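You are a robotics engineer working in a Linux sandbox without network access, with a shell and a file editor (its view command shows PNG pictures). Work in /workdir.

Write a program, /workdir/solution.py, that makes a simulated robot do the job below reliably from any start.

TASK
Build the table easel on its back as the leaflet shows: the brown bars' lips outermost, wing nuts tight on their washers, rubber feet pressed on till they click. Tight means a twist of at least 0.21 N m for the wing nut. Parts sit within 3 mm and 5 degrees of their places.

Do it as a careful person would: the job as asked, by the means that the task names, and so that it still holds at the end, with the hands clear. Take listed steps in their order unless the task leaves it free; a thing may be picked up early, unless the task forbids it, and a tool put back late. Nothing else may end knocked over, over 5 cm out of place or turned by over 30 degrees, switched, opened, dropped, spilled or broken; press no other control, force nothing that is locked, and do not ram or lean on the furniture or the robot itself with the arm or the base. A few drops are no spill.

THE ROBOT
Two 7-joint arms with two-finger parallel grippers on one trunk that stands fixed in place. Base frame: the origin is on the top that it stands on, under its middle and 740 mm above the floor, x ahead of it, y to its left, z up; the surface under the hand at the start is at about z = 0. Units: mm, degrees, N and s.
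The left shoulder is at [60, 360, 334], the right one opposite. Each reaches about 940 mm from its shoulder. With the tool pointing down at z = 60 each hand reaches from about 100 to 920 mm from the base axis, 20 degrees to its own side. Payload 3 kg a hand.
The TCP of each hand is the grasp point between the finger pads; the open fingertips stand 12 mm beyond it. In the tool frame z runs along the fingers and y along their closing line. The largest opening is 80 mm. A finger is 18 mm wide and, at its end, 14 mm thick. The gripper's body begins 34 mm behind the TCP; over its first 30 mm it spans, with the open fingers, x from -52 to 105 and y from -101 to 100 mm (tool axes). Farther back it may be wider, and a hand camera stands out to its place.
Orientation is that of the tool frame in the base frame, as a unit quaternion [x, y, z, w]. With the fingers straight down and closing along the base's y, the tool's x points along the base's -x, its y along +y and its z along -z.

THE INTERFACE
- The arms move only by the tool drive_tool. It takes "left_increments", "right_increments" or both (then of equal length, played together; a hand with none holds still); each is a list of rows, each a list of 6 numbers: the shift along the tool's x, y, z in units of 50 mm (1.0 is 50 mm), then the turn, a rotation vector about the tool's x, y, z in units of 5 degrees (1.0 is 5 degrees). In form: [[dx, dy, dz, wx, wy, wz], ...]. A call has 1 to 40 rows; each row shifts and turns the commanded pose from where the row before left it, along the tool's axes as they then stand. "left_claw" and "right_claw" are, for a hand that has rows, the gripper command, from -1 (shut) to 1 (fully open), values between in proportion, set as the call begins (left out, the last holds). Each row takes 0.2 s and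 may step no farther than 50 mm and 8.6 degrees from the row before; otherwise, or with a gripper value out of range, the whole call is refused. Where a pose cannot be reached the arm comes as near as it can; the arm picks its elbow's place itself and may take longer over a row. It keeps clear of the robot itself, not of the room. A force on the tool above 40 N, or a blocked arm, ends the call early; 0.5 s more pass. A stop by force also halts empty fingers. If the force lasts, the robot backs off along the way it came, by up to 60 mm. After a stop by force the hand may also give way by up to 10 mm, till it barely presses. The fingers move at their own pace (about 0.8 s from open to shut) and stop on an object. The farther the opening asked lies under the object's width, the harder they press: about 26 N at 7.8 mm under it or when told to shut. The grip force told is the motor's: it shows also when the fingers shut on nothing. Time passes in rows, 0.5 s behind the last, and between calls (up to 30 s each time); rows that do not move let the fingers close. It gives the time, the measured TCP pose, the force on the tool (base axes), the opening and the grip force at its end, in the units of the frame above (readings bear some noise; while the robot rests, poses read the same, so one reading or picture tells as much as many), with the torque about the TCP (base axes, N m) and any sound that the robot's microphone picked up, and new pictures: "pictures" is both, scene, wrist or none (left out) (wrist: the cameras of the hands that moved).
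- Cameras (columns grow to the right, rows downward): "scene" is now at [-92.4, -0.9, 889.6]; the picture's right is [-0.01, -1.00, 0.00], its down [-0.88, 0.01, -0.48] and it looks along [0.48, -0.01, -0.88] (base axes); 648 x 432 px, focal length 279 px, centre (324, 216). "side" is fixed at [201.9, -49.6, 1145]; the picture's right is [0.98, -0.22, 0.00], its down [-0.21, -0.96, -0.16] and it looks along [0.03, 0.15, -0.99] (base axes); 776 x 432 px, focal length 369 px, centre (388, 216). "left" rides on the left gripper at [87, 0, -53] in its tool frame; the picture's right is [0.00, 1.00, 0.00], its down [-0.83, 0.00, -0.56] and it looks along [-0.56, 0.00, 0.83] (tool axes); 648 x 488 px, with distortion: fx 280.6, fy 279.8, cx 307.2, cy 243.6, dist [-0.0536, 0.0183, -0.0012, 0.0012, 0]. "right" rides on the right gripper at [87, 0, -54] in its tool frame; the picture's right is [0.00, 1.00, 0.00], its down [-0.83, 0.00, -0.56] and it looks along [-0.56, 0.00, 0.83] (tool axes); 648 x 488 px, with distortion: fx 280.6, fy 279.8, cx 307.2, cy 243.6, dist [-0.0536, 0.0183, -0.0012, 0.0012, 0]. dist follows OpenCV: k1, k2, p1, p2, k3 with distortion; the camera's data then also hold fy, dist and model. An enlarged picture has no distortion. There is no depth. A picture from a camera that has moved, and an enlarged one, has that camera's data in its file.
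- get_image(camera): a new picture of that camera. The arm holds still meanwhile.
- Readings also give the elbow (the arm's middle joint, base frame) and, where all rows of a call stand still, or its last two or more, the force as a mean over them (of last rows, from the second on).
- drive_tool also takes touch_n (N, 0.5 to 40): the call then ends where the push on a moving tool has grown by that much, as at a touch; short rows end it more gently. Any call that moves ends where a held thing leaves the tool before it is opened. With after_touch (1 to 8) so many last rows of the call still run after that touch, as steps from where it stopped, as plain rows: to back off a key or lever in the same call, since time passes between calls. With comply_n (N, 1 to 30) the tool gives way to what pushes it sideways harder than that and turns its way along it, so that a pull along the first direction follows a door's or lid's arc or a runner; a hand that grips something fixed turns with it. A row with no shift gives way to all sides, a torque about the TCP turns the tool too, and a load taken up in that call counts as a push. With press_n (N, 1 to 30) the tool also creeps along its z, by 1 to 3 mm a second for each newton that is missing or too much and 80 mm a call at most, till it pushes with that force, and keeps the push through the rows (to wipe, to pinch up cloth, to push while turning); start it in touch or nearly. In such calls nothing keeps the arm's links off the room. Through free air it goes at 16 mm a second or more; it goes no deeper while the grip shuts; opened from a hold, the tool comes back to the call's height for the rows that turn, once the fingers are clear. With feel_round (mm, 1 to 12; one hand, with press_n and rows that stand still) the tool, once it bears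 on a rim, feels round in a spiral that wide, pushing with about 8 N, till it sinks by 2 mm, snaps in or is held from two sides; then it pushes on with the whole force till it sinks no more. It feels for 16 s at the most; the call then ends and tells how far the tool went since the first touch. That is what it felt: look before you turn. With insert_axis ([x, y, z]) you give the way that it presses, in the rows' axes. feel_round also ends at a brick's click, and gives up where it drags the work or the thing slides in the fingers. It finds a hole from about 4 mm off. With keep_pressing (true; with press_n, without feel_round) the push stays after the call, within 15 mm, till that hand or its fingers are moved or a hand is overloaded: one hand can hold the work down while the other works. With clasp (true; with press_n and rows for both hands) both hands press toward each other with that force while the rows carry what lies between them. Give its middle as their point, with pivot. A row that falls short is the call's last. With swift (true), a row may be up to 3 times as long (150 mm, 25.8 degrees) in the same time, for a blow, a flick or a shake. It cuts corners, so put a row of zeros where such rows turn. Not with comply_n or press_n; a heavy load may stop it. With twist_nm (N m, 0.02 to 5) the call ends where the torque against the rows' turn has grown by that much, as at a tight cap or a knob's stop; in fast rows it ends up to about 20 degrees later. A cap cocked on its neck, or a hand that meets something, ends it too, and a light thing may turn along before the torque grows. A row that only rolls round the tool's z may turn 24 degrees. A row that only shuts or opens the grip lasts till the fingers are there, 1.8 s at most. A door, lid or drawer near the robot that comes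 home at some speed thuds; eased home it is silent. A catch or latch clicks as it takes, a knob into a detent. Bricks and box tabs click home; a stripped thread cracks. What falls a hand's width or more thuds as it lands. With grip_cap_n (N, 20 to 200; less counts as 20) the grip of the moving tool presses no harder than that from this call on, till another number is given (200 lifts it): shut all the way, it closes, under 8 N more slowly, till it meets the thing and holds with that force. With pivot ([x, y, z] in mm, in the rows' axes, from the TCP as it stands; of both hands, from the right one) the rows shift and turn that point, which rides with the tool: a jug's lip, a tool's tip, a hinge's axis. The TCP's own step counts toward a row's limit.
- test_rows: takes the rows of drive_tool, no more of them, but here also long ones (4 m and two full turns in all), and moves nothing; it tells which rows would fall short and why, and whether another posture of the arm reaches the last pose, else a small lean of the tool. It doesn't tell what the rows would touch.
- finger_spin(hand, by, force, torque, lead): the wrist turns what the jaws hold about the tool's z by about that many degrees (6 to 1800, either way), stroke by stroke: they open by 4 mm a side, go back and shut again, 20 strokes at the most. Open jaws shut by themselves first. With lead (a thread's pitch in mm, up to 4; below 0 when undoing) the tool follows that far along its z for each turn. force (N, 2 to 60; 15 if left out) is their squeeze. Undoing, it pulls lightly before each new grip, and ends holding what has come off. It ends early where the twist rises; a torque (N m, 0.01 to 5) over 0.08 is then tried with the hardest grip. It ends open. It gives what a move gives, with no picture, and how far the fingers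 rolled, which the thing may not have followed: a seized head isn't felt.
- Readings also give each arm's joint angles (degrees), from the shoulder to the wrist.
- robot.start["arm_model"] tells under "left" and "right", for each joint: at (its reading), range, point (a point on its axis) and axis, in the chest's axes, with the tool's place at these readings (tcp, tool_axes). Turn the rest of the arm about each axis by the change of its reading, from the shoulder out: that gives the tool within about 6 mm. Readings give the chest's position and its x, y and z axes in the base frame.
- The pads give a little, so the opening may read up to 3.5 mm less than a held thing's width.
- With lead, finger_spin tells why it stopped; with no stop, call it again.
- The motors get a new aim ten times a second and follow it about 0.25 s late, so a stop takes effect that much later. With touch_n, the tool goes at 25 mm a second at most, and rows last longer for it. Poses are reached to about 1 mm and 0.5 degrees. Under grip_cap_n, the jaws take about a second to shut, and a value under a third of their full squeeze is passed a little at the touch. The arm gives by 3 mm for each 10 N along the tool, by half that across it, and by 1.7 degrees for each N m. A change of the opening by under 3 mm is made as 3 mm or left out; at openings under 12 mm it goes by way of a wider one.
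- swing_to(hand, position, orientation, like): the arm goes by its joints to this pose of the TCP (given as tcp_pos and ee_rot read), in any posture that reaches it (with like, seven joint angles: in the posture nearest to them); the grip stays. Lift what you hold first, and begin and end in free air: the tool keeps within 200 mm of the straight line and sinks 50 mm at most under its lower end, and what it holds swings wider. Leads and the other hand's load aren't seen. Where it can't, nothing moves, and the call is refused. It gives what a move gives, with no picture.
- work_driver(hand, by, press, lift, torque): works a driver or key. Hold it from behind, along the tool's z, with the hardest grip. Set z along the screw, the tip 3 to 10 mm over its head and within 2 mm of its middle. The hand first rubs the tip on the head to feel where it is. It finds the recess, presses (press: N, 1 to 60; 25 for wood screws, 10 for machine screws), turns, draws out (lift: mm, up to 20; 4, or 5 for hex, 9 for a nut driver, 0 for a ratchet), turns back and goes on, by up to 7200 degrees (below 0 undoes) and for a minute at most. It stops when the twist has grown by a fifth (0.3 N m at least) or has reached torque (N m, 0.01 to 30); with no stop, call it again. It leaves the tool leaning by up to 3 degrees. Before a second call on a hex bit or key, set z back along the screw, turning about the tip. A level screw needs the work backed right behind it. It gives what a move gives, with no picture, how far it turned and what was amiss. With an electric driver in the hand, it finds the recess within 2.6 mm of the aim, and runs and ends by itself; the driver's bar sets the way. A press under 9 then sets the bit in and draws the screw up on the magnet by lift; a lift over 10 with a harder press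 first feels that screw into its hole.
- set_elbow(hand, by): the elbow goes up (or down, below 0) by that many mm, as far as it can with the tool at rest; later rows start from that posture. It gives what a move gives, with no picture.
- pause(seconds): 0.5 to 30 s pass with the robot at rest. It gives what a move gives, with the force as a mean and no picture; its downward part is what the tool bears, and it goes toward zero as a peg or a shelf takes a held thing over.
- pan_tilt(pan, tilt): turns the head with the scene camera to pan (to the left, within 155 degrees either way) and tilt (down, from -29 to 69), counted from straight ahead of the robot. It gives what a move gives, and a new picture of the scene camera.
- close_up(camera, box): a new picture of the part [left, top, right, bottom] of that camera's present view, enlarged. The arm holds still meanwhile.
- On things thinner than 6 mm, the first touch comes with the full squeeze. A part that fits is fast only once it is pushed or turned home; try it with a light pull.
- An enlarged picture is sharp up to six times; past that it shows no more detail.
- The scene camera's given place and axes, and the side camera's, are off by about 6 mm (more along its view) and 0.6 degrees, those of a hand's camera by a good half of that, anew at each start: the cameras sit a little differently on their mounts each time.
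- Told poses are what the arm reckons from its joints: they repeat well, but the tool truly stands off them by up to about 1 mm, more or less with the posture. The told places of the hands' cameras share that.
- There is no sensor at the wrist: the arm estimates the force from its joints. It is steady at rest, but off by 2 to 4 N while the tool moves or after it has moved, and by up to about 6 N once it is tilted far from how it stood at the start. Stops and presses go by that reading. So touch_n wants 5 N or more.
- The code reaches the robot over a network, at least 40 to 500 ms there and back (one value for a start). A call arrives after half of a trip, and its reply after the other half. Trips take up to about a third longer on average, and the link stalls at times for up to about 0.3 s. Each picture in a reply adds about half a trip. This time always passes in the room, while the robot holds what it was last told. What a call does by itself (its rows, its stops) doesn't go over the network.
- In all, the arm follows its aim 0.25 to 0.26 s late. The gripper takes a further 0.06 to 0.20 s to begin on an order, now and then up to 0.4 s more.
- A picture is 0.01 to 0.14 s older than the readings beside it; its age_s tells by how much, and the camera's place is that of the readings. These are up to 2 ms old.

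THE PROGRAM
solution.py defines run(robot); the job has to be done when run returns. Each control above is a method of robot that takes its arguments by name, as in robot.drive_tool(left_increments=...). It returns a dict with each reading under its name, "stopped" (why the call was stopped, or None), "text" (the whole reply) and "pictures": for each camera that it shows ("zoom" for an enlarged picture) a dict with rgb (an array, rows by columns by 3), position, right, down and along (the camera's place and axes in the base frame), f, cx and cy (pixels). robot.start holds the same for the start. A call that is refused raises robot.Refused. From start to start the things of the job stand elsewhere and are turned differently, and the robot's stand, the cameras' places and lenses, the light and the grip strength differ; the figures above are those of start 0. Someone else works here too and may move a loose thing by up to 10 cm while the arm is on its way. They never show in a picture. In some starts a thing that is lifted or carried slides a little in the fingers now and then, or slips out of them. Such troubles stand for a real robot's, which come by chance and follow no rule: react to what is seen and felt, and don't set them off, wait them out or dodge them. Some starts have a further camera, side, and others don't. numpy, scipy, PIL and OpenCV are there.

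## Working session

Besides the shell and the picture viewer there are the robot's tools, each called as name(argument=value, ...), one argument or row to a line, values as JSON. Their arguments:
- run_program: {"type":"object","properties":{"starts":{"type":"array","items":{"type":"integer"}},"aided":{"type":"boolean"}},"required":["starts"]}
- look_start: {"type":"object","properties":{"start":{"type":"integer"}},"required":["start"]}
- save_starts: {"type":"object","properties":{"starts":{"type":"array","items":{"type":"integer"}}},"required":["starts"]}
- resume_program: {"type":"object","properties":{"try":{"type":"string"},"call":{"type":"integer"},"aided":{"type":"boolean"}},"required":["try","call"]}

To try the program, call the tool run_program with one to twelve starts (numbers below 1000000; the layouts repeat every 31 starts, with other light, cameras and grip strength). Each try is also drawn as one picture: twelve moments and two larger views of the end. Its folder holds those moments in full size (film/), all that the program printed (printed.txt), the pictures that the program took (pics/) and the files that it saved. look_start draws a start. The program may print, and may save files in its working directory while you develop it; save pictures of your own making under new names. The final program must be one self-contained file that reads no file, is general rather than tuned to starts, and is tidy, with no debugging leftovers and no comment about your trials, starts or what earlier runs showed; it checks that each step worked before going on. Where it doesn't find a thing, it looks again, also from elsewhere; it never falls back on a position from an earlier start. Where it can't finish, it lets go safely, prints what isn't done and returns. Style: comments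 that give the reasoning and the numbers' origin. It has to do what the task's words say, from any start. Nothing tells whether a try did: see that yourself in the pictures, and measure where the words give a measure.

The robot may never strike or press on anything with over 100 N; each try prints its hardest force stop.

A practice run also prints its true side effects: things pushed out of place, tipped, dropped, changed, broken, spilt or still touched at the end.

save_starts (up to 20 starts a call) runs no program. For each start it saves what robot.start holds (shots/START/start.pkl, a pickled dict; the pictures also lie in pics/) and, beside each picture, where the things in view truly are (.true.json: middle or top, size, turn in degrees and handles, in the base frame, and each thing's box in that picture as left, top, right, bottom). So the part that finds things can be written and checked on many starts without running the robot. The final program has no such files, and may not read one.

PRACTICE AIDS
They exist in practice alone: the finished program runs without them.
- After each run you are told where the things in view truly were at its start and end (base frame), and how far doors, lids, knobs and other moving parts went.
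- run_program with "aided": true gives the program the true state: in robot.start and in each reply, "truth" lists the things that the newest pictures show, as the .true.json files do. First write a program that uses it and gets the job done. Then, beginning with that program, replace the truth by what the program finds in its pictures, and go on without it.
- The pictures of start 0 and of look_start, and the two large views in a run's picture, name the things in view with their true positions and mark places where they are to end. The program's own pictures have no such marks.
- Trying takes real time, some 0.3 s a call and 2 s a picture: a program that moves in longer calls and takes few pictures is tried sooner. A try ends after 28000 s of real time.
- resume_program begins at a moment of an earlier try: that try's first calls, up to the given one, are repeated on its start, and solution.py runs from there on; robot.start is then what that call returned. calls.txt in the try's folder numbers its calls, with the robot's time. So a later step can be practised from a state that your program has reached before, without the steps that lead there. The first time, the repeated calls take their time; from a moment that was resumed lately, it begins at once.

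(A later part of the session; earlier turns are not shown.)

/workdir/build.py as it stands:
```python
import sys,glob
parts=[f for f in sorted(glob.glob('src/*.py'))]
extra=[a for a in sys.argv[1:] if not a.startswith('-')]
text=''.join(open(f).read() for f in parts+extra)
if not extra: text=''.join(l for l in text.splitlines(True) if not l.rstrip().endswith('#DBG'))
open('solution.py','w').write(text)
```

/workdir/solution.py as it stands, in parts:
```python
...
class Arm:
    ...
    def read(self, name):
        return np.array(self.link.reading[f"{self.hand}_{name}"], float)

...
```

```bash
cd /workdir && cat src/f_move.py
```

```text
# ---------------------------------------------------------------- moving and looking

CRUISE = 12         # headroom for a hand and its load on the way
LOW = 76            # at this height they clear every loose part, wherever it may have been moved to
BERTHS = (25, 8)    # room to leave by a leaflet on the way, if it can be had and at the least; its place is known to about 5 mm
EMPTY = 0.5         # fingers that are less open than this hold nothing; a nut's wing, the thinnest hold, is 3 mm thick
CHANCE = np.random.default_rng(0)


def joint_line(a, b, step):
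    """Postures on the straight way from a to b, b included, no farther apart than step."""
    return np.linspace(a, b, int(abs(b - a).max() / step) + 2)[1:]


def rows_through(aims):
    """The rows, in drive_tool's units, that lead from each of these poses to the next."""
    return (np.array([untwist(inv(A) @ B) for A, B in zip(aims, aims[1:])]) / (50, 50, 50, 5, 5, 5)).round(7).tolist()


class Router:
    """Finds ways for a hand and its load, while the other arm stands still in the posture beside."""

    def __init__(self, space, hand, opening, load, beside, berth):
        self.space, self.hand, self.load, self.beside, self.berth = space, hand, load, beside, berth
        self.cloud = np.zeros((0, 3)) if load is None else carry(load.T, load.shape.cloud[::1 + len(load.shape.cloud) // 200])
        self.points = np.vstack([hand_points(5 * int(np.ceil(opening / 5))), self.cloud])
        self.robot = np.vstack([POST, np.c_[arm_balls(link_frames(OTHER[hand], beside))[0], BALL_AT[:, 3]]])

    def admits(self, path, slack=0):
        return self.space.admits(self.hand, path, self.beside, 4 + slack).all()

    def off_tall(self, path):
        """For each posture, how far the arm, its hand and its load are from all tall things."""
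        frames = link_frames(self.hand, path)
        links = (self.space.off_tall(arm_balls(frames)) - BALL_AT[:, 3])[:, (BALL_LINK > 1) & (BALL_LINK < 7)]
        return np.minimum(links.min(1), self.space.off_tall(np.array([carry(T, self.points) for T in frames[:, 7]])).min(1))

    def keeps_off(self, path):
        """Whether a way gives tall things their berth, or at least comes no nearer to them than its ends are."""
        room = self.off_tall(path)
        return room.min() > min(self.berth, room[0] - 2, room[-1] - 2)

    def clear(self, path, headroom=CRUISE):
        """Whether the arm, its hand and its load are clear in all these postures."""
        if not self.admits(path):
            return False
        poses = link_frames(self.hand, path)[:, 7]
        if self.load is not None:
            placed = np.array([carry(T, self.cloud[::2]) for T in poses])
            apart = np.minimum(gap(placed, np.zeros(placed.shape[1]), self.robot[:, :3], self.robot[:, 3]), self.space.off_tall(placed).min(1))
            if apart.min() < min(14, apart[0] - 2, apart[-1] - 2):      # it may well have lain nearer than that
                return False
            if self.load.kind == "frame" and max(lean(T @ self.load.T) for T in poses) > 20:     # parts lie loose on it
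                return False
        return self.space.headroom(poses, self.points, 3).min() > headroom

    def can_follow(self, q, plan):
        path = glide(self.hand, q, plan.poses[1:])
        return (self.admits(path, plan.slack - 4) and (awkwardness(path) + shakiness(path)).max() < plan.cost + 1
                and (plan.mate is None or arms_apart(OTHER[self.hand], plan.mate, path[-1]) > 50))

    @staticmethod
    def ways(start, goal, count):
        """Poses between start and goal: straight, then by detours drawn at random; the hand turns either way round."""
        least = wrap(heading(goal[:, 1]) - heading(start[:, 1]))
        tilt = untwist(inv(start) @ turn("z", -least) @ goal) * (0, 0, 0, 1, 1, 1)
        for index in range(count):
            spin = least - 360 * np.sign(least) * (index % 2 and abs(least) > 30)
            via, shares = (start + goal)[:3, 3] / 2, [0.5]
            if index > 1:
                via = CHANCE.uniform(220, 380), CHANCE.normal(via[1], 60 + abs(goal - start)[1, 3] / 4), via[2]
                shares = np.linspace(*np.sort(CHANCE.uniform(-0.4, 1.4, 2)).clip(0, 1), 3)
            yield [flat(*via, share * spin) @ shift(*-start[:3, 3]) @ start @ twist(share * tilt) for share in shares]

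    def by_rows(self, q, start, plan, levels):
        """The ways up, across at one of these levels and down to the plan's first pose, for rows from the posture q."""
        goal = plan.poses[0]
        for level in levels:
            up = glide(self.hand, q, [at_least(start, level)])
            for way in self.ways(start, goal, 4 if self.load is None else 24) if self.admits(up, 6) else ():
                across = [at_least(T, level) for T in (*way, goal)]
                over = glide(self.hand, up[-1], across)
                if awkwardness(over).max() < max(plan.cost, awkwardness(q)) + 3 and self.clear(over) and self.keeps_off(over):
                    last = glide(self.hand, over[-1], [goal])
                    if self.admits(last, plan.slack) and self.can_follow(last[-1], plan):
                        yield [at_least(start, level), *across, goal]

    def aloft(self, q, T):
        """Poses from T out into free air, where swings begin and end, and the posture there.

        The robot's own planner wants more room from its body than rows need.
        """
        for slack, out, level in itertools.product((-28, 0), (0, 50, 100), (LOW + 24, LOW)):
            poses = [at_least(T, LOW), shift(*out * outward(T)) @ at_least(T, level)]
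            path = glide(self.hand, q, poses)
            if self.admits(path, 6) and self.admits(path[-1], slack) and self.clear(path[-1:], CRUISE - 4):
                return poses, path[-1]
        return [T], q

    def by_joints(self, start, goal, direct, ceiling):
        """Postures that lead from start to goal with the tool under ceiling, up to two of them drawn at random; or None."""
        def link(a, b):
            path = joint_line(a, b, 3)
            heights = link_frames(self.hand, path)[:, 7, 2, 3]
            return (LOW - 10 < heights.min() and heights.max() < ceiling
                    and (len(path) < 3 or self.clear(path[1:-1], CRUISE - 4)) and self.keeps_off(np.vstack([a, path])))

        ceiling = max(ceiling, link_frames(self.hand, [start, goal])[:, 7, 2, 3].max() + 30)
        if direct and link(start, goal):
            return [goal]
        from_start, to_goal = [], []
        for spread in np.linspace(10, 45, 400):
            via = start + CHANCE.random() * (goal - start) + CHANCE.normal(0, spread, 7)
            T = link_frames(self.hand, via)[0, 7]
            via = glide(self.hand, via, [raised(T, np.clip(T[2, 3], LOW + 24, ceiling - 50) - T[2, 3])])[-1]
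            if awkwardness(via) > 12 or not self.clear(via[None]) or self.off_tall(via)[0] < self.berth:
                continue
            leaves, arrives = link(start, via), link(via, goal)
            if leaves and arrives:
                return [via, goal]
            for first, second in [(via, end) for end in to_goal[-6:] if leaves] + [(end, via) for end in from_start[-6:] if arrives]:
                if link(first, second):
                    return [first, second, goal]
            if leaves:
                from_start.append(via)
            if arrives:
                to_goal.append(via)
        return None


class Link:
    """The robot, with its newest readings."""

    def __init__(self, robot):
        self.robot, self.reading, self.still = robot, robot.start, True
        self.arms = {hand: Arm(self, hand) for hand in HANDS}

    def call(self, control, **arguments):
        try:
            self.reading = getattr(self.robot, control)(**arguments)
        except self.robot.Refused as refusal:
            raise Trouble(f"the robot refused {control}") from refusal
        self.still = control == "pause"
        return self.reading

    def settle(self):
        """An arm creeps on by about 1 mm after its move's reply; wait that out before measuring."""
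        if not self.still:
            self.call("pause", seconds=0.6)

    def lift(self, level, step=20):
        """Take both hands straight up to a level, or as far as they get. One may have to wait for the other."""
        for arm in [*self.arms.values()] * 2:
            with suppress(Stuck):
                arm.go(at_least(arm.aim, level), step=step)


class Arm:
    """One arm. Rows go on from the pose last commanded, so that pose is kept here as aim."""

    def __init__(self, link, hand):
        self.link, self.hand = link, hand
        self.aim = self.pose
        self.load = None            # the Part that it carries, with its pose in the tool frame
        self.anchored = False       # whether it holds the easel for the other hand
        self.lens = link.reading["pictures"][hand]
        self.mount = MOUNT          # where its camera sits
        self.mat = None             # the mat's colour in that camera

    @property
    def other(self):
        return self.link.arms[OTHER[self.hand]]

    def read(self, name):
        return np.array(self.link.reading[f"{self.hand}_{name}"], float)

    @property
    def pose(self):
        T = shift(*self.read("tcp_pos"))
        T[:3, :3] = Rotation.from_quat(self.read("ee_rot")).as_matrix()
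        return T

    @property
    def q(self):
        return SIGN[self.hand] * self.read("joint angles") + ZERO[self.hand]

    @property
    def opening(self):
        return float(self.read("opening"))

    def go(self, *poses, step=35, angle=8, opening=None, wait=0, rest=0, **options):
        """Rows through these poses, between wait and rest rows that stand still. Gives why they ended early, if they did."""
        aims = [self.aim] * (1 + wait)
        for T in poses:
            if abs(T - aims[-1]).max() > 1e-4:
                aims += between(aims[-1], T, step, angle)
        aims += aims[-1:] * rest
        if opening is not None:
            options[f"{self.hand}_claw"] = opening / 40 - 1
        for first in range(0, len(aims) - 1, 40):
            part = aims[first:first + 41]
            options[f"{self.hand}_increments"] = rows_through(part)
            reply = self.link.call("drive_tool", **options)
            self.aim, self.link.still = part[-1], rest > 1
            if self.judge(reply, part[-1][:3, 3] - part[0][:3, 3], "touch_n" in options):
                return reply["stopped"]
        return None

    def passes(self, *poses):
        """Whether the robot's own guard and its joints' ends would let rows through these poses pass."""
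        aims = [self.aim]
        for T in poses:
            aims += between(aims[-1], T, 150, 45)
        with suppress(self.link.robot.Refused):     # only a very long way is refused, and it will tell by itself
            return "fall short" not in self.link.robot.test_rows(**{f"{self.hand}_increments": rows_through(aims)})["text"]
        return True

    def judge(self, reply, way=None, feeling=False):
        """Keep aim true after a call, and raise Trouble if it ended in a way that wasn't asked for."""
        why = reply["stopped"] or ""
        short = not why and "out of reach" in reply["text"] and norm(untwist(inv(self.aim) @ self.pose)) > 4
        if "on the row's line" in why and norm(way) > 0.1:
            way = way / norm(way)
            self.aim = shift(*way * (way @ (self.pose - self.aim)[:3, 3])) @ self.aim
        elif why or short:
            self.aim = self.pose
        if self.load is not None and ("left the tool" in why or self.opening < EMPTY):
            self.load = None
            raise Trouble("a part slipped out of the fingers", self.pose[:3, 3])
        if short or "blocked" in why or ("passed its limit" in why and not feeling):
            raise Stuck(f"the {self.hand} arm fell short or met something")
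        return bool(why)

    def resync(self):
        """In free air the tool keeps within 0.8 mm and 0.4 degrees of its aim; any more is an error of aim."""
        miss = untwist(inv(self.aim) @ self.pose)
        if norm(miss[:3]) > 1.2 or norm(miss[3:]) > 0.6:
            self.aim = self.pose

    def grip(self, opening):
        self.go(rest=1, opening=opening)

    def rise(self, by, **options):
        self.go(raised(self.aim, by), **options)

    def sink(self, T, force=6, step=4):
        """Go to T gently; tells whether a touch ended the move."""
        return self.go(T, step=step, touch_n=force) is not None

    def centre(self, T, way=(0, 0, 1)):
        """Go to T and work off the 0.7 mm by which the joints' friction leaves the tool beside a line along way."""
        self.go(T, step=12, rest=2)
        for _ in range(2):
            miss = np.cross(way, np.cross((T - self.pose)[:3, 3], way))
            if norm(miss) < 0.35:
                break
            self.go(shift(*0.6 * miss) @ self.aim, rest=2)

    def feel_in(self, way, force=8):
        """Let the robot feel for a hole that the load has just missed, pressing along this way."""
        self.go(rest=3, feel_round=5, press_n=force, insert_axis=(self.aim[:3, :3].T @ way).tolist())
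        self.aim = self.pose

    def let_go(self, room=14):
        self.load, self.anchored = None, False
        self.grip(min(self.opening + room, 80))

    def measure_load(self, view, give, reaches, slides=()):
        """How the load truly sits in the fingers, and the support for that; slides are the slips to reckon with."""
        view.hide(None)
        expected = view.tool @ self.load.T  #DBG
        shape = self.load.shape
        if self.load.kind == "foot":        # rubber is squeezed flat between the pads
            shape = Shape([(shape.solids[0] * (1, min((self.opening + 0.8) / 18, 1), 1), shape.colour)])

        def fitted(slips):
            # A nut can turn till its wings touch the pads.
            poses = [view.tool @ twist(slip) @ self.load.T @ turn("z", yaw)
                     for slip in slips for yaw in ((0, 12, -12) if self.load.kind == "nut" else (0,))]
            return max((fit(view, shape, T, np.array(give, float), reaches, T[:3, :3]) for T in poses), key=lambda find: find[1])

        best = fitted([np.zeros(6)])
        # What has slid past the fingertips, 12 mm beyond the TCP, would have fallen.
        slides = [slip for slip in slides if slip[2] == 0 or carry(twist(slip) @ self.load.T, shape.corners)[:, 2].min() < 11]
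        if best[1] < 0.7 and slides:
            # Among many tries one fits a little better by chance, so a slide has to fit clearly better.
            slid = fitted(slides)
            best = slid if slid[1] > best[1] + 0.2 else best
        note("in hand", self.load.kind, untwist(inv(expected) @ best[0]), "%.2f" % best[1])  #DBG
        tag(view, "in hand", kind=self.load.kind, T0=expected, T1=best[0], score=best[1], count=len(self.load.shape.solids))  #DBG
        return inv(view.tool) @ best[0], best[1]

    def swing(self, q):
        """Go to a posture by the joints, in stages so short that the robot has no cause to leave the straight way."""
        for stage in joint_line(self.q, q, 40):
            T = link_frames(self.hand, stage)[0, 7]
            try:
                reply = self.link.call(
                    "swing_to", hand=self.hand, position=T[:3, 3].tolist(),
                    orientation=Rotation.from_matrix(T[:3, :3]).as_quat().tolist(),
                    like=((stage - ZERO[self.hand]) * SIGN[self.hand]).tolist())
            except Trouble:
                return False
            self.aim = T
            self.judge(reply)
        return True

    def router(self, space, berth=0):
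        return Router(space, self.hand, self.opening, self.load, self.other.q, berth)

    def travel(self, space, *plans):
        """Bring the tool to the first pose of one of these plans, in a posture from which the rest can follow. Gives that plan."""
        if not self.other.anchored:
            self.other.make_way(space, plans[0])
        for remedy in [None] + [self.other.park] * (not self.other.anchored) + [self.ease, self.park]:
            if remedy:
                remedy(space)
            for plan in plans:
                if self.try_travel(space, plan):
                    return plan
        raise Stuck(f"the {self.hand} arm found no way")

    def ease(self, space):
        """Get out of a cramped or stretched posture, by the one of some random steps that does so best."""
        router, steps = self.router(space), []
        headroom = min(CRUISE, space.headroom(self.aim, router.points, -9)[0] - 1)
        for step in CHANCE.normal(0, 50, (30, 3)):
            T = at_least(shift(*step) @ self.aim, max(self.aim[2, 3], LOW))
            path = glide(self.hand, self.q, [T])
            if router.clear(path[-1:]) and space.headroom(between(self.aim, T, 8, 8), router.points, 0).min() > headroom:
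                steps.append((awkwardness(path[-1]) + 2 * (not router.admits(path[-1], -28)), len(steps), T))
        T = next((T for *_, T in sorted(steps)[:8] if self.passes(T)), None)
        if T is not None:
            with suppress(Stuck):       # as far as it gets will do
                self.go(T, step=15)

    def try_travel(self, space, plan):
        """What a hand carries may slip, so a load goes as low as it can."""
        low, high = (LOW, 105, 160), (240, 330, 400)
        heights = [(low + high, 1000)] if self.load is None else [(low, 200), (high, 1000)]
        with suppress(Stuck):
            for (levels, ceiling), berth in itertools.product(heights, BERTHS):
                router = self.router(space, berth)
                if self.by_rows(router, plan, levels) or self.by_joints(router, plan, ceiling):
                    return True
        return False

    def by_rows(self, router, plan, levels):
        for poses in itertools.islice(router.by_rows(self.q, self.aim, plan, levels), 3):
            if self.passes(*poses):
                self.go(*poses)
                self.resync()
                # Rows leave the elbow to the robot; where it matters, a swing then puts it just where it is wanted.
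                return plan.mate is None or router.can_follow(self.q, plan)
        return False

    def by_joints(self, router, plan, ceiling):
        out, (back, goal) = router.aloft(self.q, self.aim)[0], router.aloft(plan.path[0], plan.poses[0])
        if self.passes(*out):
            self.go(*out)
        for direct in (True, False, False):     # the robot's own planner turns down about one way in fifty
            postures = router.by_joints(self.q, goal, direct, ceiling)
            if postures is None:
                break
            if all(self.swing(q) for q in postures):
                self.go(back[0], plan.poses[0])
                return True
        return False

    def park(self, space):
        """Tells whether the arm got to where it waits."""
        plan = Plan(self.hand, [parked(self.hand)], parked_posture(self.hand)[None], 0.5)
        if norm((self.aim - plan.poses[0])[:3, 3]) < 5 or self.try_travel(space, plan):
            return True
        self.ease(space)
        return self.try_travel(space, plan)

    def make_way(self, space, plan):
        """Park, unless this arm is well away from the other's plan."""
        theirs = np.vstack([np.linspace(self.other.q, plan.path[0], 6), plan.path])
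        if arms_apart(plan.hand, theirs, self.q) < 170:
            self.park(space)

    def look(self, point=None, radius=None):
        """A picture of the ball of that radius round point, enlarged up to six times; or the whole view."""
        self.link.settle()
        size = np.array(self.lens["rgb"].shape[1::-1])
        half, centre = size[0] / 2, size / 2
        if point is not None:
            x, y, z = carry(inv(self.pose @ self.mount), point)
            z = max(z, 20)
            slope = np.array([x, y]) / z
            # A ball looks larger off the lens's axis, and the lens draws it in by 4 % at 45 degrees.
            half = np.clip(self.lens["f"] * radius / z * np.hypot(1, norm(slope)) * 4 / 3, size[0] / 12, half)
            centre = (self.lens["cx"], self.lens["cy"]) + self.lens["f"] * slope * (1 - 0.04 * min(slope @ slope, 1.5))
        half = half * size / size[0]
        centre = np.clip(centre, half, size - half)
        reply = self.link.robot.close_up(camera=self.hand, box=[int(v) for v in np.r_[centre - half, centre + half].round()])
        return View(reply["pictures"]["zoom"], self.read("tcp_pos"), self.opening, self.mount, self.mat, self.load)

    def calibrate(self):
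        """Find how the camera sits, from the pads open and nearly shut. Tells whether they were seen well."""
        views = []
        for opening in (80, 24):
            self.go(rest=4, opening=opening)
            views.append(self.look(carry(self.pose, (0, 0, 3)), 45))
        mount, share = seat_camera(views)
        note("calibrate", self.hand, untwist(inv(MOUNT) @ mount), share)  #DBG
        if share > 0.7:
            self.mount = mount
        return share > 0.7
```

```bash
cd /workdir && cat src/g_bench.py; cat ex/log.py
```

```text
# ---------------------------------------------------------------- what lies where

# Each hand surveys from 400 mm up, over the leaflets. Tilted by 27 degrees at x = 380, its camera sees the table
# from the robot's plinths to the wall; the second row of stations is for what the fingers or a leaflet hid.
STATIONS = [(380, {"left": (560, 330, 100), "right": (-130, -360, -590, -800)}),
            (540, {"right": (-245, -475, -705, -15), "left": (215, 445)})]
LIKELY = 0.55       # a lower score is not taken for a part
CELL = 4
GRID = np.dstack([*np.indices(MAP_SIZE // CELL), np.zeros(MAP_SIZE // CELL)]) * CELL + (*MAP_CORNER + CELL / 2, 0)
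ROBOT_FEET = [lathe([(r + 2, 0), (r + 2, z + r)], shift(x, y)) for x, y, z, r in np.vstack([PLINTHS, POST[:2]])]
LEVELS = (0, BOARD_TOP, PLY, FRAME_TOP, FRAME_TOP + PLY, BAR_TOP)      # on which a small part can lie


def bears(beds, point, within):
    """Whether the map of heights beds has this point's level somewhere so near to it."""
    return (abs(beds.height(point + lathe([(within, 0), (within / 3, 0)], sides=8)) - point[2]) < 1.5).any()


def footprint(solids, grow=0, size=GRID.shape[:2]):
    return stencil(size, [(corners[:, :2] - MAP_CORNER) / CELL - 0.5 for corners in solids], grow)


def chart(mat, parts, sights):
    """The lasting obstacles, and the mask of the table, from the cells where the mat and where parts were seen.

    sights lists, for each picture, the camera's place and the cells in view.
    """
    labels, _ = ndimage.label(cv2.morphologyEx(mat, cv2.MORPH_OPEN, disc(4)))
    wide = np.isin(labels, 1 + np.flatnonzero(np.bincount(labels.ravel())[1:] > 1500))
    table = stencil(mat.shape, [np.argwhere(wide)])
    far, left = GRID[table > 0].max(0)[:2]
    tall = [np.array([(-1, 0, 0, far)]), np.array([(0, -1, 0, left)])]      # the walls, a little beyond the mat

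    # A leaflet is a rectangle without mat that has mat before it and beside it.
    covered, size = 1 - mat, (120, 150)
    origin = shift(*MAP_CORNER + (35 * CELL, 75 * CELL))
    for _ in range(3):
        found = []
        for yaw in range(-30, 31, 2):
            T = origin @ turn("z", yaw)
            inside = footprint([carry(T, TENT)], size=size)
            beside = footprint([carry(T, block(-14, 90, -224, 224, 0, 0))], size=size) > inside
            score, at = slide(np.pad(covered, ((0, 0), (0, 75)), constant_values=1), inside, beside)
            found.append((score, shift(*at * CELL) @ T))
        score, T = max(found, key=lambda find: find[0])
        note("tent", round(score, 2), T[:2, 3], heading(T[:, 0]))  #DBG
        if score < 0.68:
            break
        tall.append(ConvexHull(carry(T, TENT)).equations)
        covered[footprint([carry(T, TENT)], 3) > 0] = 0
    # Whatever else hides the mat, the robot's own feet aside, is taken to be about as high as it is wide.
    # That does not go for cells that no picture showed, as behind a leaflet.
    clutter = covered & cv2.erode(table, disc(2)) & ~parts & ~footprint(ROBOT_FEET, 8)
    cells = np.nonzero(clutter)
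    clutter[cells] = np.any([in_view[cells] & ~np.any([hidden(eye, GRID[cells], faces - (0, 0, 0, 15)) for faces in tall[2:]], 0)
                             for eye, in_view in sights], 0)
    heights = np.zeros(mat.shape, np.uint8)
    for radius, height in ((0, 22), (4, 60), (7, 150), (23, 255)):
        heights[cv2.dilate(cv2.erode(clutter, disc(radius)), disc(1.4 * radius + 1)) > 0] = height
    return Space(heights.repeat(CELL, 0).repeat(CELL, 1), tall).plus(ROBOT_FEET), table.repeat(CELL, 0).repeat(CELL, 1)


class Part:
    def __init__(self, kind, shape, T, score=1.0):
        self.kind, self.shape, self.T, self.score = kind, shape, T, score

    def at(self, T):
        return Part(self.kind, self.shape, T, self.score)

    @property
    def middle(self):
        return carry(self.T, self.shape.middle)

    @property
    def solids(self):
        return self.shape.at(self.T)

    @property
    def floor(self):
        return carry(self.T, self.shape.corners)[:, 2].min()

    @property
    def rolled(self):
        """Whether this is a stick that does not lie on its broad side, or a nut that stands on its wings."""
        return abs(roll_of(self.T)) > (25 if self.kind in STICKS else 160 if self.kind == "nut" else 180)

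    @property
    def sure(self):
        """True parts score from 0.78, shiny ones and a half-built easel from 0.68; a paint pan up to 0.72 as a foot."""
        return self.score > (0.66 if self.kind in ("washer", "nut") or self.shape is not SHAPES[self.kind] else 0.76)

    def pieces(self, *inks):
        return [solid for solid, ink in zip(self.solids, self.shape.inks) if ink in inks]


class Bench:
    """What is known of the table: the lasting obstacles and the loose parts."""

    def __init__(self, link):
        self.link, self.arms = link, link.arms
        self.parts, self.kit = [], dict(KIT)    # kit counts what should lie about
        self.shapes = dict(SHAPES)              # the frame's grows as the easel is built
        self.table, self.board_way = None, np.zeros(2)
        # The cells where this survey has seen the mat or a part, and where any survey has.
        self.mat_seen, self.parts_seen, self.bare = np.zeros((3, *GRID.shape[:2]), np.uint8)
        self.sights, self.felt = [], []         # felt lists the obstacles that only a touch has shown
        # Till the first survey, anything ahead may be as tall as a leaflet.
        self.room = Space().plus([np.array(block(350, 850, -1100, 1100, 0, 255))])

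    def of_kind(self, kind):
        return [part for part in self.parts if part.kind == kind]

    def lacks(self, kind):
        return sum(part.sure for part in self.of_kind(kind)) < self.kit.get(kind, 0)

    def solids(self, without=()):
        return [solid for part in self.parts if part not in without for solid in part.solids]

    def space(self, *without):
        return self.room.plus(self.solids(without) + self.felt)

    def on_table(self, points):
        cells = np.clip((points[:, :2] - MAP_CORNER).astype(int), 0, MAP_SIZE - 1)
        return self.table[cells[:, 0], cells[:, 1]].all()

    def supports(self, view, point, kind, beds):
        """Where a part that shows at this point may rest; a small one on its perch, or on any of the levels in beds."""
        def at(level):
            return view.ground(view.project(point), level + SHAPES[kind].middle[2]) - (0, 0, SHAPES[kind].middle[2])

        if kind not in SMALL:
            return [np.r_[point[:2], 0]]
        perch = min((norm(carry(board.T, PERCHES) - at(PERCH_TOP)).min() for board in self.of_kind("board") if kind == "washer"), default=99)
        levels = [level for level in LEVELS if perch > 10 and bears(beds, at(level), 12)] + [PERCH_TOP] * int(perch < 22)
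        return [at(level) for level in levels or [0]]

    def make_out(self, view, shapes, point, reach, others):
        """The Part of one of these shapes that a close view shows near point, among the other parts; or None."""
        def sighted(rest):
            seen = identify(view, shapes, rest, reach, beds)
            # Seen from one side, a small part fits about as well at a level where nothing is under it.
            afloat = seen.kind in SMALL and rest[2] in LEVELS and not bears(beds, (*carry(seen.T, shapes[seen.kind].middle)[:2], rest[2]), 4)
            return seen._replace(score=seen.score - 0.2 * afloat)

        kind, solids = next(iter(shapes)), [solid for part in others for solid in part.pieces("wood", "board")]
        beds = Space().plus(solids, 0)
        view.known = [solid for part in others if part.kind in WOOD for solid in part.solids]
        if kind in SMALL:
            view.screens = [ConvexHull(solid).equations + (0, 0, 0, 0.5) for solid in solids
                            if norm(np.clip(point, solid.min(0), solid.max(0)) - point) < 60]
        seen = max(map(sighted, self.supports(view, point, kind, beds)), key=lambda seen: seen.score)
        tag(view, "clue", kinds=list(shapes), point=point, reach=reach, kind=seen.kind, T0=seen.T, T1=seen.T, score=seen.score, count=len(self.shapes["frame"].solids))  #DBG
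        note("seen", list(shapes), np.round(point), round(reach), seen.kind, round(seen.score, 2), *([] if seen.T is None else [round(lean(seen.T)), seen.T[:3, 3], round(heading(seen.T[:, 2]))]), level=1 if seen.score > 0.4 else 2)  #DBG
        if seen.score < LIKELY:
            return None
        T = seen.T
        if seen.kind == "board":
            # The board's outline is the same end for end; the washers show on which side the perches are.
            def washers(T):
                spots = carry(T, PERCHES[:, None] + [(6, 0, 1.6), (-6, 0, 1.6)])
                return sample(view.inked("grey"), view.project(spots)).sum() + 0.3 * T[:2, 0] @ self.board_way
            T = max((T, T @ turn("z", 180)), key=washers)
            self.board_way = T[:2, 0]
        elif seen.kind == "washer":
            T = flat(*T[:3, 3], heading(self.board_way))
        return Part(seen.kind, self.shapes[seen.kind], T, seen.score)

    def candidates(self, ink, radius, least):
        """The shapes, by kind, that a blob of this ink and radius may show at least this share of."""
        return {kind: shape for kind, shape in self.shapes.items()
                if shape.colour == ink and (self.lacks(kind) or kind == "foot")
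                and (least if kind in STICKS else 0.45) < radius / shape.radius < (2.2 if kind in WOOD else 1.9)}

    def scan(self, arm, within, least):
        """Take in the whole view, and look closely at each unknown blob within that far to the side."""
        view, tried = arm.look(), []
        if arm.mat is None:
            arm.mat = view.mat = mat_colour(view.rgb)
            if arm.mat is None:
                return
        tag(view, "station")  #DBG
        for _ in range(40):
            sure = [part for part in self.parts if part.sure]
            beds = [solid for part in sure for solid in part.pieces("wood", "pale")]
            known = [solid for part in sure if part.kind != "board" for solid in part.pieces(None, "hole", "steel", "grey", "brass", "black")]
            # A small part that has fallen may lie on wood.
            strays = [SHAPES[kind].colour for kind in SMALL if self.lacks(kind) and self.table is not None]
            for ink, blob in clues(view, known, beds, strays):
                outline = view.ground(np.argwhere(blob)[:, ::-1], 10)
                centre, radius = cv2.minEnclosingCircle(outline[:, :2].astype(np.float32))
                # The height of a small part is not known before the board is.
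                shapes = self.candidates(ink, radius, least) if ink in ("board", "wood") or least < 0.5 or not self.lacks("board") else None
                if shapes and abs(centre[1] - view.T[1, 3]) < within and all(norm(np.subtract(centre, c)) > 3 for c in tried):
                    break
            else:
                break
            tried.append(centre)
            unseen = max(max(shape.radius for shape in shapes.values()) - radius, 0)
            close = arm.look((*centre, 10), radius + 15 + unseen)
            close.blob = outline
            part = self.make_out(close, shapes, (*centre, 10), 8 + max(radius / 2, unseen), sure)
            if part and (part.sure or not view.paint(beds)[blob > 0].any()):
                rivals = [other for other in self.parts if other.shape.colour == part.shape.colour
                          and norm(other.middle - part.middle) < max(10, 0 if other.sure else part.shape.radius / 3)]
                if all(part.score > other.score for other in rivals):
                    self.parts = [other for other in self.parts if other not in rivals] + [part]
        pixels = view.project(GRID)
        in_view = view.inside(pixels) & (sample(view.paint(view.hiders, 5), pixels) == 0)
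        self.sights.append((view.T[:3, 3], in_view))
        self.mat_seen |= (sample(cv2.erode(view.inked("mat"), disc(1)), pixels) > 0.5) & in_view
        self.parts_seen |= footprint([solid for part in self.parts if part.sure for solid in part.solids], 4)

    def redraw(self):
        self.bare |= self.mat_seen | self.parts_seen
        self.room, self.table = chart(self.mat_seen, self.parts_seen | footprint(self.solids(), 4), self.sights)

    def survey(self):
        """Look over the whole table afresh, till the kit is complete."""
        space = self.space()
        self.parts, self.sights, self.mat_seen[:], self.parts_seen[:] = [], [], 0, 0
        if self.table is None:
            self.link.lift(400, 35)
        for row, (x, stations) in enumerate(STATIONS):
            for hand, y in [(hand, y) for hand in stations for y in stations[hand]]:
                # Stations at the right end are left out where no mat has been seen so far out.
                on_table = y > -500 or self.mat_seen[GRID[..., 1] < y + 100].sum() > 100
                plan = on_table and (row == 0 or any(map(self.lacks, KIT))) and space.plan(hand, [down((x, y, 400), 180, 27)])
                if plan:
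                    arm = self.arms[hand]
                    arm.travel(space, plan)
                    if arm.mount is MOUNT:
                        arm.calibrate()
                    self.scan(arm, 260, 0.25 if row else 0.5)
            self.redraw()
            space = self.space()
            if not any(map(self.lacks, KIT)):
                break

    def overlook(self, point, heights):
        """Bring an empty hand to where its camera looks down on a point. Gives that arm, or None."""
        space = self.space()
        hands = sorted((hand for hand in HANDS if self.arms[hand].load is None), key=lambda hand: norm(SHOULDER[hand] - point))
        poses = [down((x, point[1], z), 180, 27) for z in heights for x in (point[0] + 60, 380)]
        plan = next(filter(None, (space.plan(hand, [T]) for T in poses if space.takes(raised(T, -CRUISE), 80) for hand in hands)), None)
        if plan:
            self.arms[plan.hand].travel(space, plan)
            self.arms[plan.hand].grip(80)
        return plan and self.arms[plan.hand]

    def search(self, point):
        """Look again from above at everything within 150 mm of this point, and from elsewhere if something is missing."""
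        stale = [part for part in self.parts if norm((part.middle - point)[:2]) < 150]
        held = [arm.load.kind for arm in self.arms.values() if arm.load]
        for step in ((0, 0, 0), (70, 110, 0), (70, -110, 0)):
            arm = self.overlook(np.add(point, step), (260, 330, 400))
            if arm:
                self.parts = [part for part in self.parts if part not in stale or part.kind == "frame"]
                for frame in set(stale) & set(self.parts):
                    with suppress(Trouble):     # it is then dropped, and the scan finds it
                        self.measure(arm, frame)
                stale = []
                self.scan(arm, 400, 0.25)
                if not any(self.lacks(kind) for kind in KIT if kind not in held):
                    break
        self.redraw()

    def measure(self, arm, part, view=None):
        """Look again where a part lies. Raises Trouble if it is gone."""
        view = view or arm.look(part.middle, part.shape.radius + 15)
        others = [other for other in self.parts if other is not part and other.sure]
        seen = None if part.kind in WOOD else self.make_out(view, {part.kind: part.shape}, part.middle, 15, others)
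        T, support = refine(view, part.shape, part.T, np.array([10, 10, 0, 0, 0, 3.0]))
        if part.kind in WOOD:
            # Shadows and a grazing view cost the easel up to half of its edges; a wrong fit would also have moved it.
            least = 0.7 if part.kind in STICKS else 0.42 if norm(untwist(inv(part.T) @ T)) < 4 else 0.56
            tag(view, "locate", kind=part.kind, T0=part.T, T1=T, score=support, count=len(part.shape.solids))  #DBG
            note("locate", part.kind, "%.2f" % support, carry(T, part.shape.middle) - part.middle)  #DBG
            seen = (Part(part.kind, part.shape, T, max(part.score, 0.8)) if support > least
                    else self.make_out(view, {part.kind: part.shape}, part.middle, 15, others))
        elif support > 0.7 and seen and seen.score < part.score - 0.05 and abs(lean(seen.T) - lean(part.T)) > 20:
            seen = part.at(T)       # a poorer view does not overrule how it was seen to lie
        # Something black that only half looks like a foot is left alone, unless it has come to lie where nothing else was.
        if not seen or (part.kind == "foot" and not seen.sure and not self.bare[footprint(seen.solids) > 0].all()):
            self.parts.remove(part)
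            raise Trouble(f"the {part.kind} was not where it had been", part.middle)
        part.T, part.score = seen.T, seen.score

    def locate(self, arm, part, view=None):
        """As measure, and raises Trouble if the plans made for the part are void."""
        before = part.at(part.T)
        self.measure(arm, part, view)
        if norm(part.middle - before.middle) > 15 or abs(lean(part.T) - lean(before.T)) > 20:
            raise Trouble(f"the {part.kind} had been moved")

import pickle,time,traceback
np.set_printoptions(precision=2,suppress=True,linewidth=200)
LOG=open('log.txt','w'); VIEWS=[]; STATE=dict(n=0,t=0,truth=[],level=1)
def note(*a,level=1):
    if level<=STATE['level']: print('%d %.0f'%(STATE['n'],STATE['t']),*a,file=LOG,flush=True)
def tag(view,name,**k):
    VIEWS.append(dict(name=name,n=view.n,tool=view.tool,T=view.T,opening=view.opening,mat=view.mat,f=view.f,centre=view.centre,hiders=list(view.hiders),known=view.known,screens=view.screens,blob=view.blob,**k))
_init=View.__init__
def _new(self,*a): _init(self,*a); self.n=STATE['n']
View.__init__=_new
class Spy:
    def __init__(s,r): s.r=r; s.start=r.start; s.Refused=r.Refused; s.f=open('spy.txt','w'); STATE['truth']+=r.start.get('truth',[])
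    def __getattr__(s,name):
        def f(**k):
            short={a:('%dx'%len(b) if 'increments' in a else np.round(b,2).tolist() if isinstance(b,(list,float)) else b) for a,b in k.items()}
            try: r=getattr(s.r,name)(**k)
            except s.r.Refused as e:
                STATE['n']+=1; print(STATE['n'],name,short,'REFUSED',e,file=s.f,flush=True); raise
            STATE['n']+=1; STATE['t']=r.get('t',STATE['t']); STATE['truth']+=r.get('truth',[])
            h=[h for h in HANDS if any(h in str(x) for x in list(k)+[k.get('hand'),k.get('camera')])]
            extra=[l for l in r['text'].split('\n') if not l.startswith(('left_','right_','t:','chest','head pan'))]
            print(STATE['n'],'%.1f'%STATE['t'],name,short,*['| %s p%s F%s M%s o%s q%s'%(x[0],r.get(x+'_tcp_pos'),r.get(x+'_force'),r.get(x+'_wrist_torque'),r.get(x+'_opening'),np.round(r.get(x+'_joint angles',[])).astype(int).tolist()) for x in h],' / '.join(extra)[:400] if name!='close_up' else '',file=s.f,flush=True)
            return r
        return f
_sv=Bench.survey
def _survey(self):
    _sv(self)
    if 'extra' not in STATE: STATE['extra']=dict(parts=[(p.kind,p.T.copy(),p.score) for p in self.parts],heights=self.room.heights[::4,::4].copy(),tall=self.room.tall,table=self.table[::4,::4].copy())
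Bench.survey=_survey
def _guard(cls,name):
    f=getattr(cls,name)
    def g(self,*a):
        if STATE['t']>2750 and name=='do': raise KeyboardInterrupt
        try: return f(self,*a)
        except Trouble: raise
        except Exception:
            note('CRASH',traceback.format_exc()); STATE['crash']=STATE.get('crash',0)+1
            if STATE['crash']>3: raise KeyboardInterrupt
            raise Trouble('crash')
    setattr(cls,name,g)
_guard(Job,'do'); _guard(Job,'recover')
_run=globals().get('run')
def run(robot):
    t=time.process_time()
    try: (globals().get('main') or _run)(Spy(robot))
    except BaseException: note(traceback.format_exc())
    note('END cpu %.0f'%(time.process_time()-t))
    pickle.dump(dict(views=VIEWS,truth=STATE['truth'],extra=STATE.get('extra')),open('views.pkl','wb')); print('\n'*3000)
```

```bash
cd /workdir && cp -r src src_040 && python build.py ex/log.py && python -c "import ast;ast.parse(open('solution.py').read())" && python -m pyflakes solution.py 2>&1 | head
```

```text
python3.13: No module named pyflakes
```

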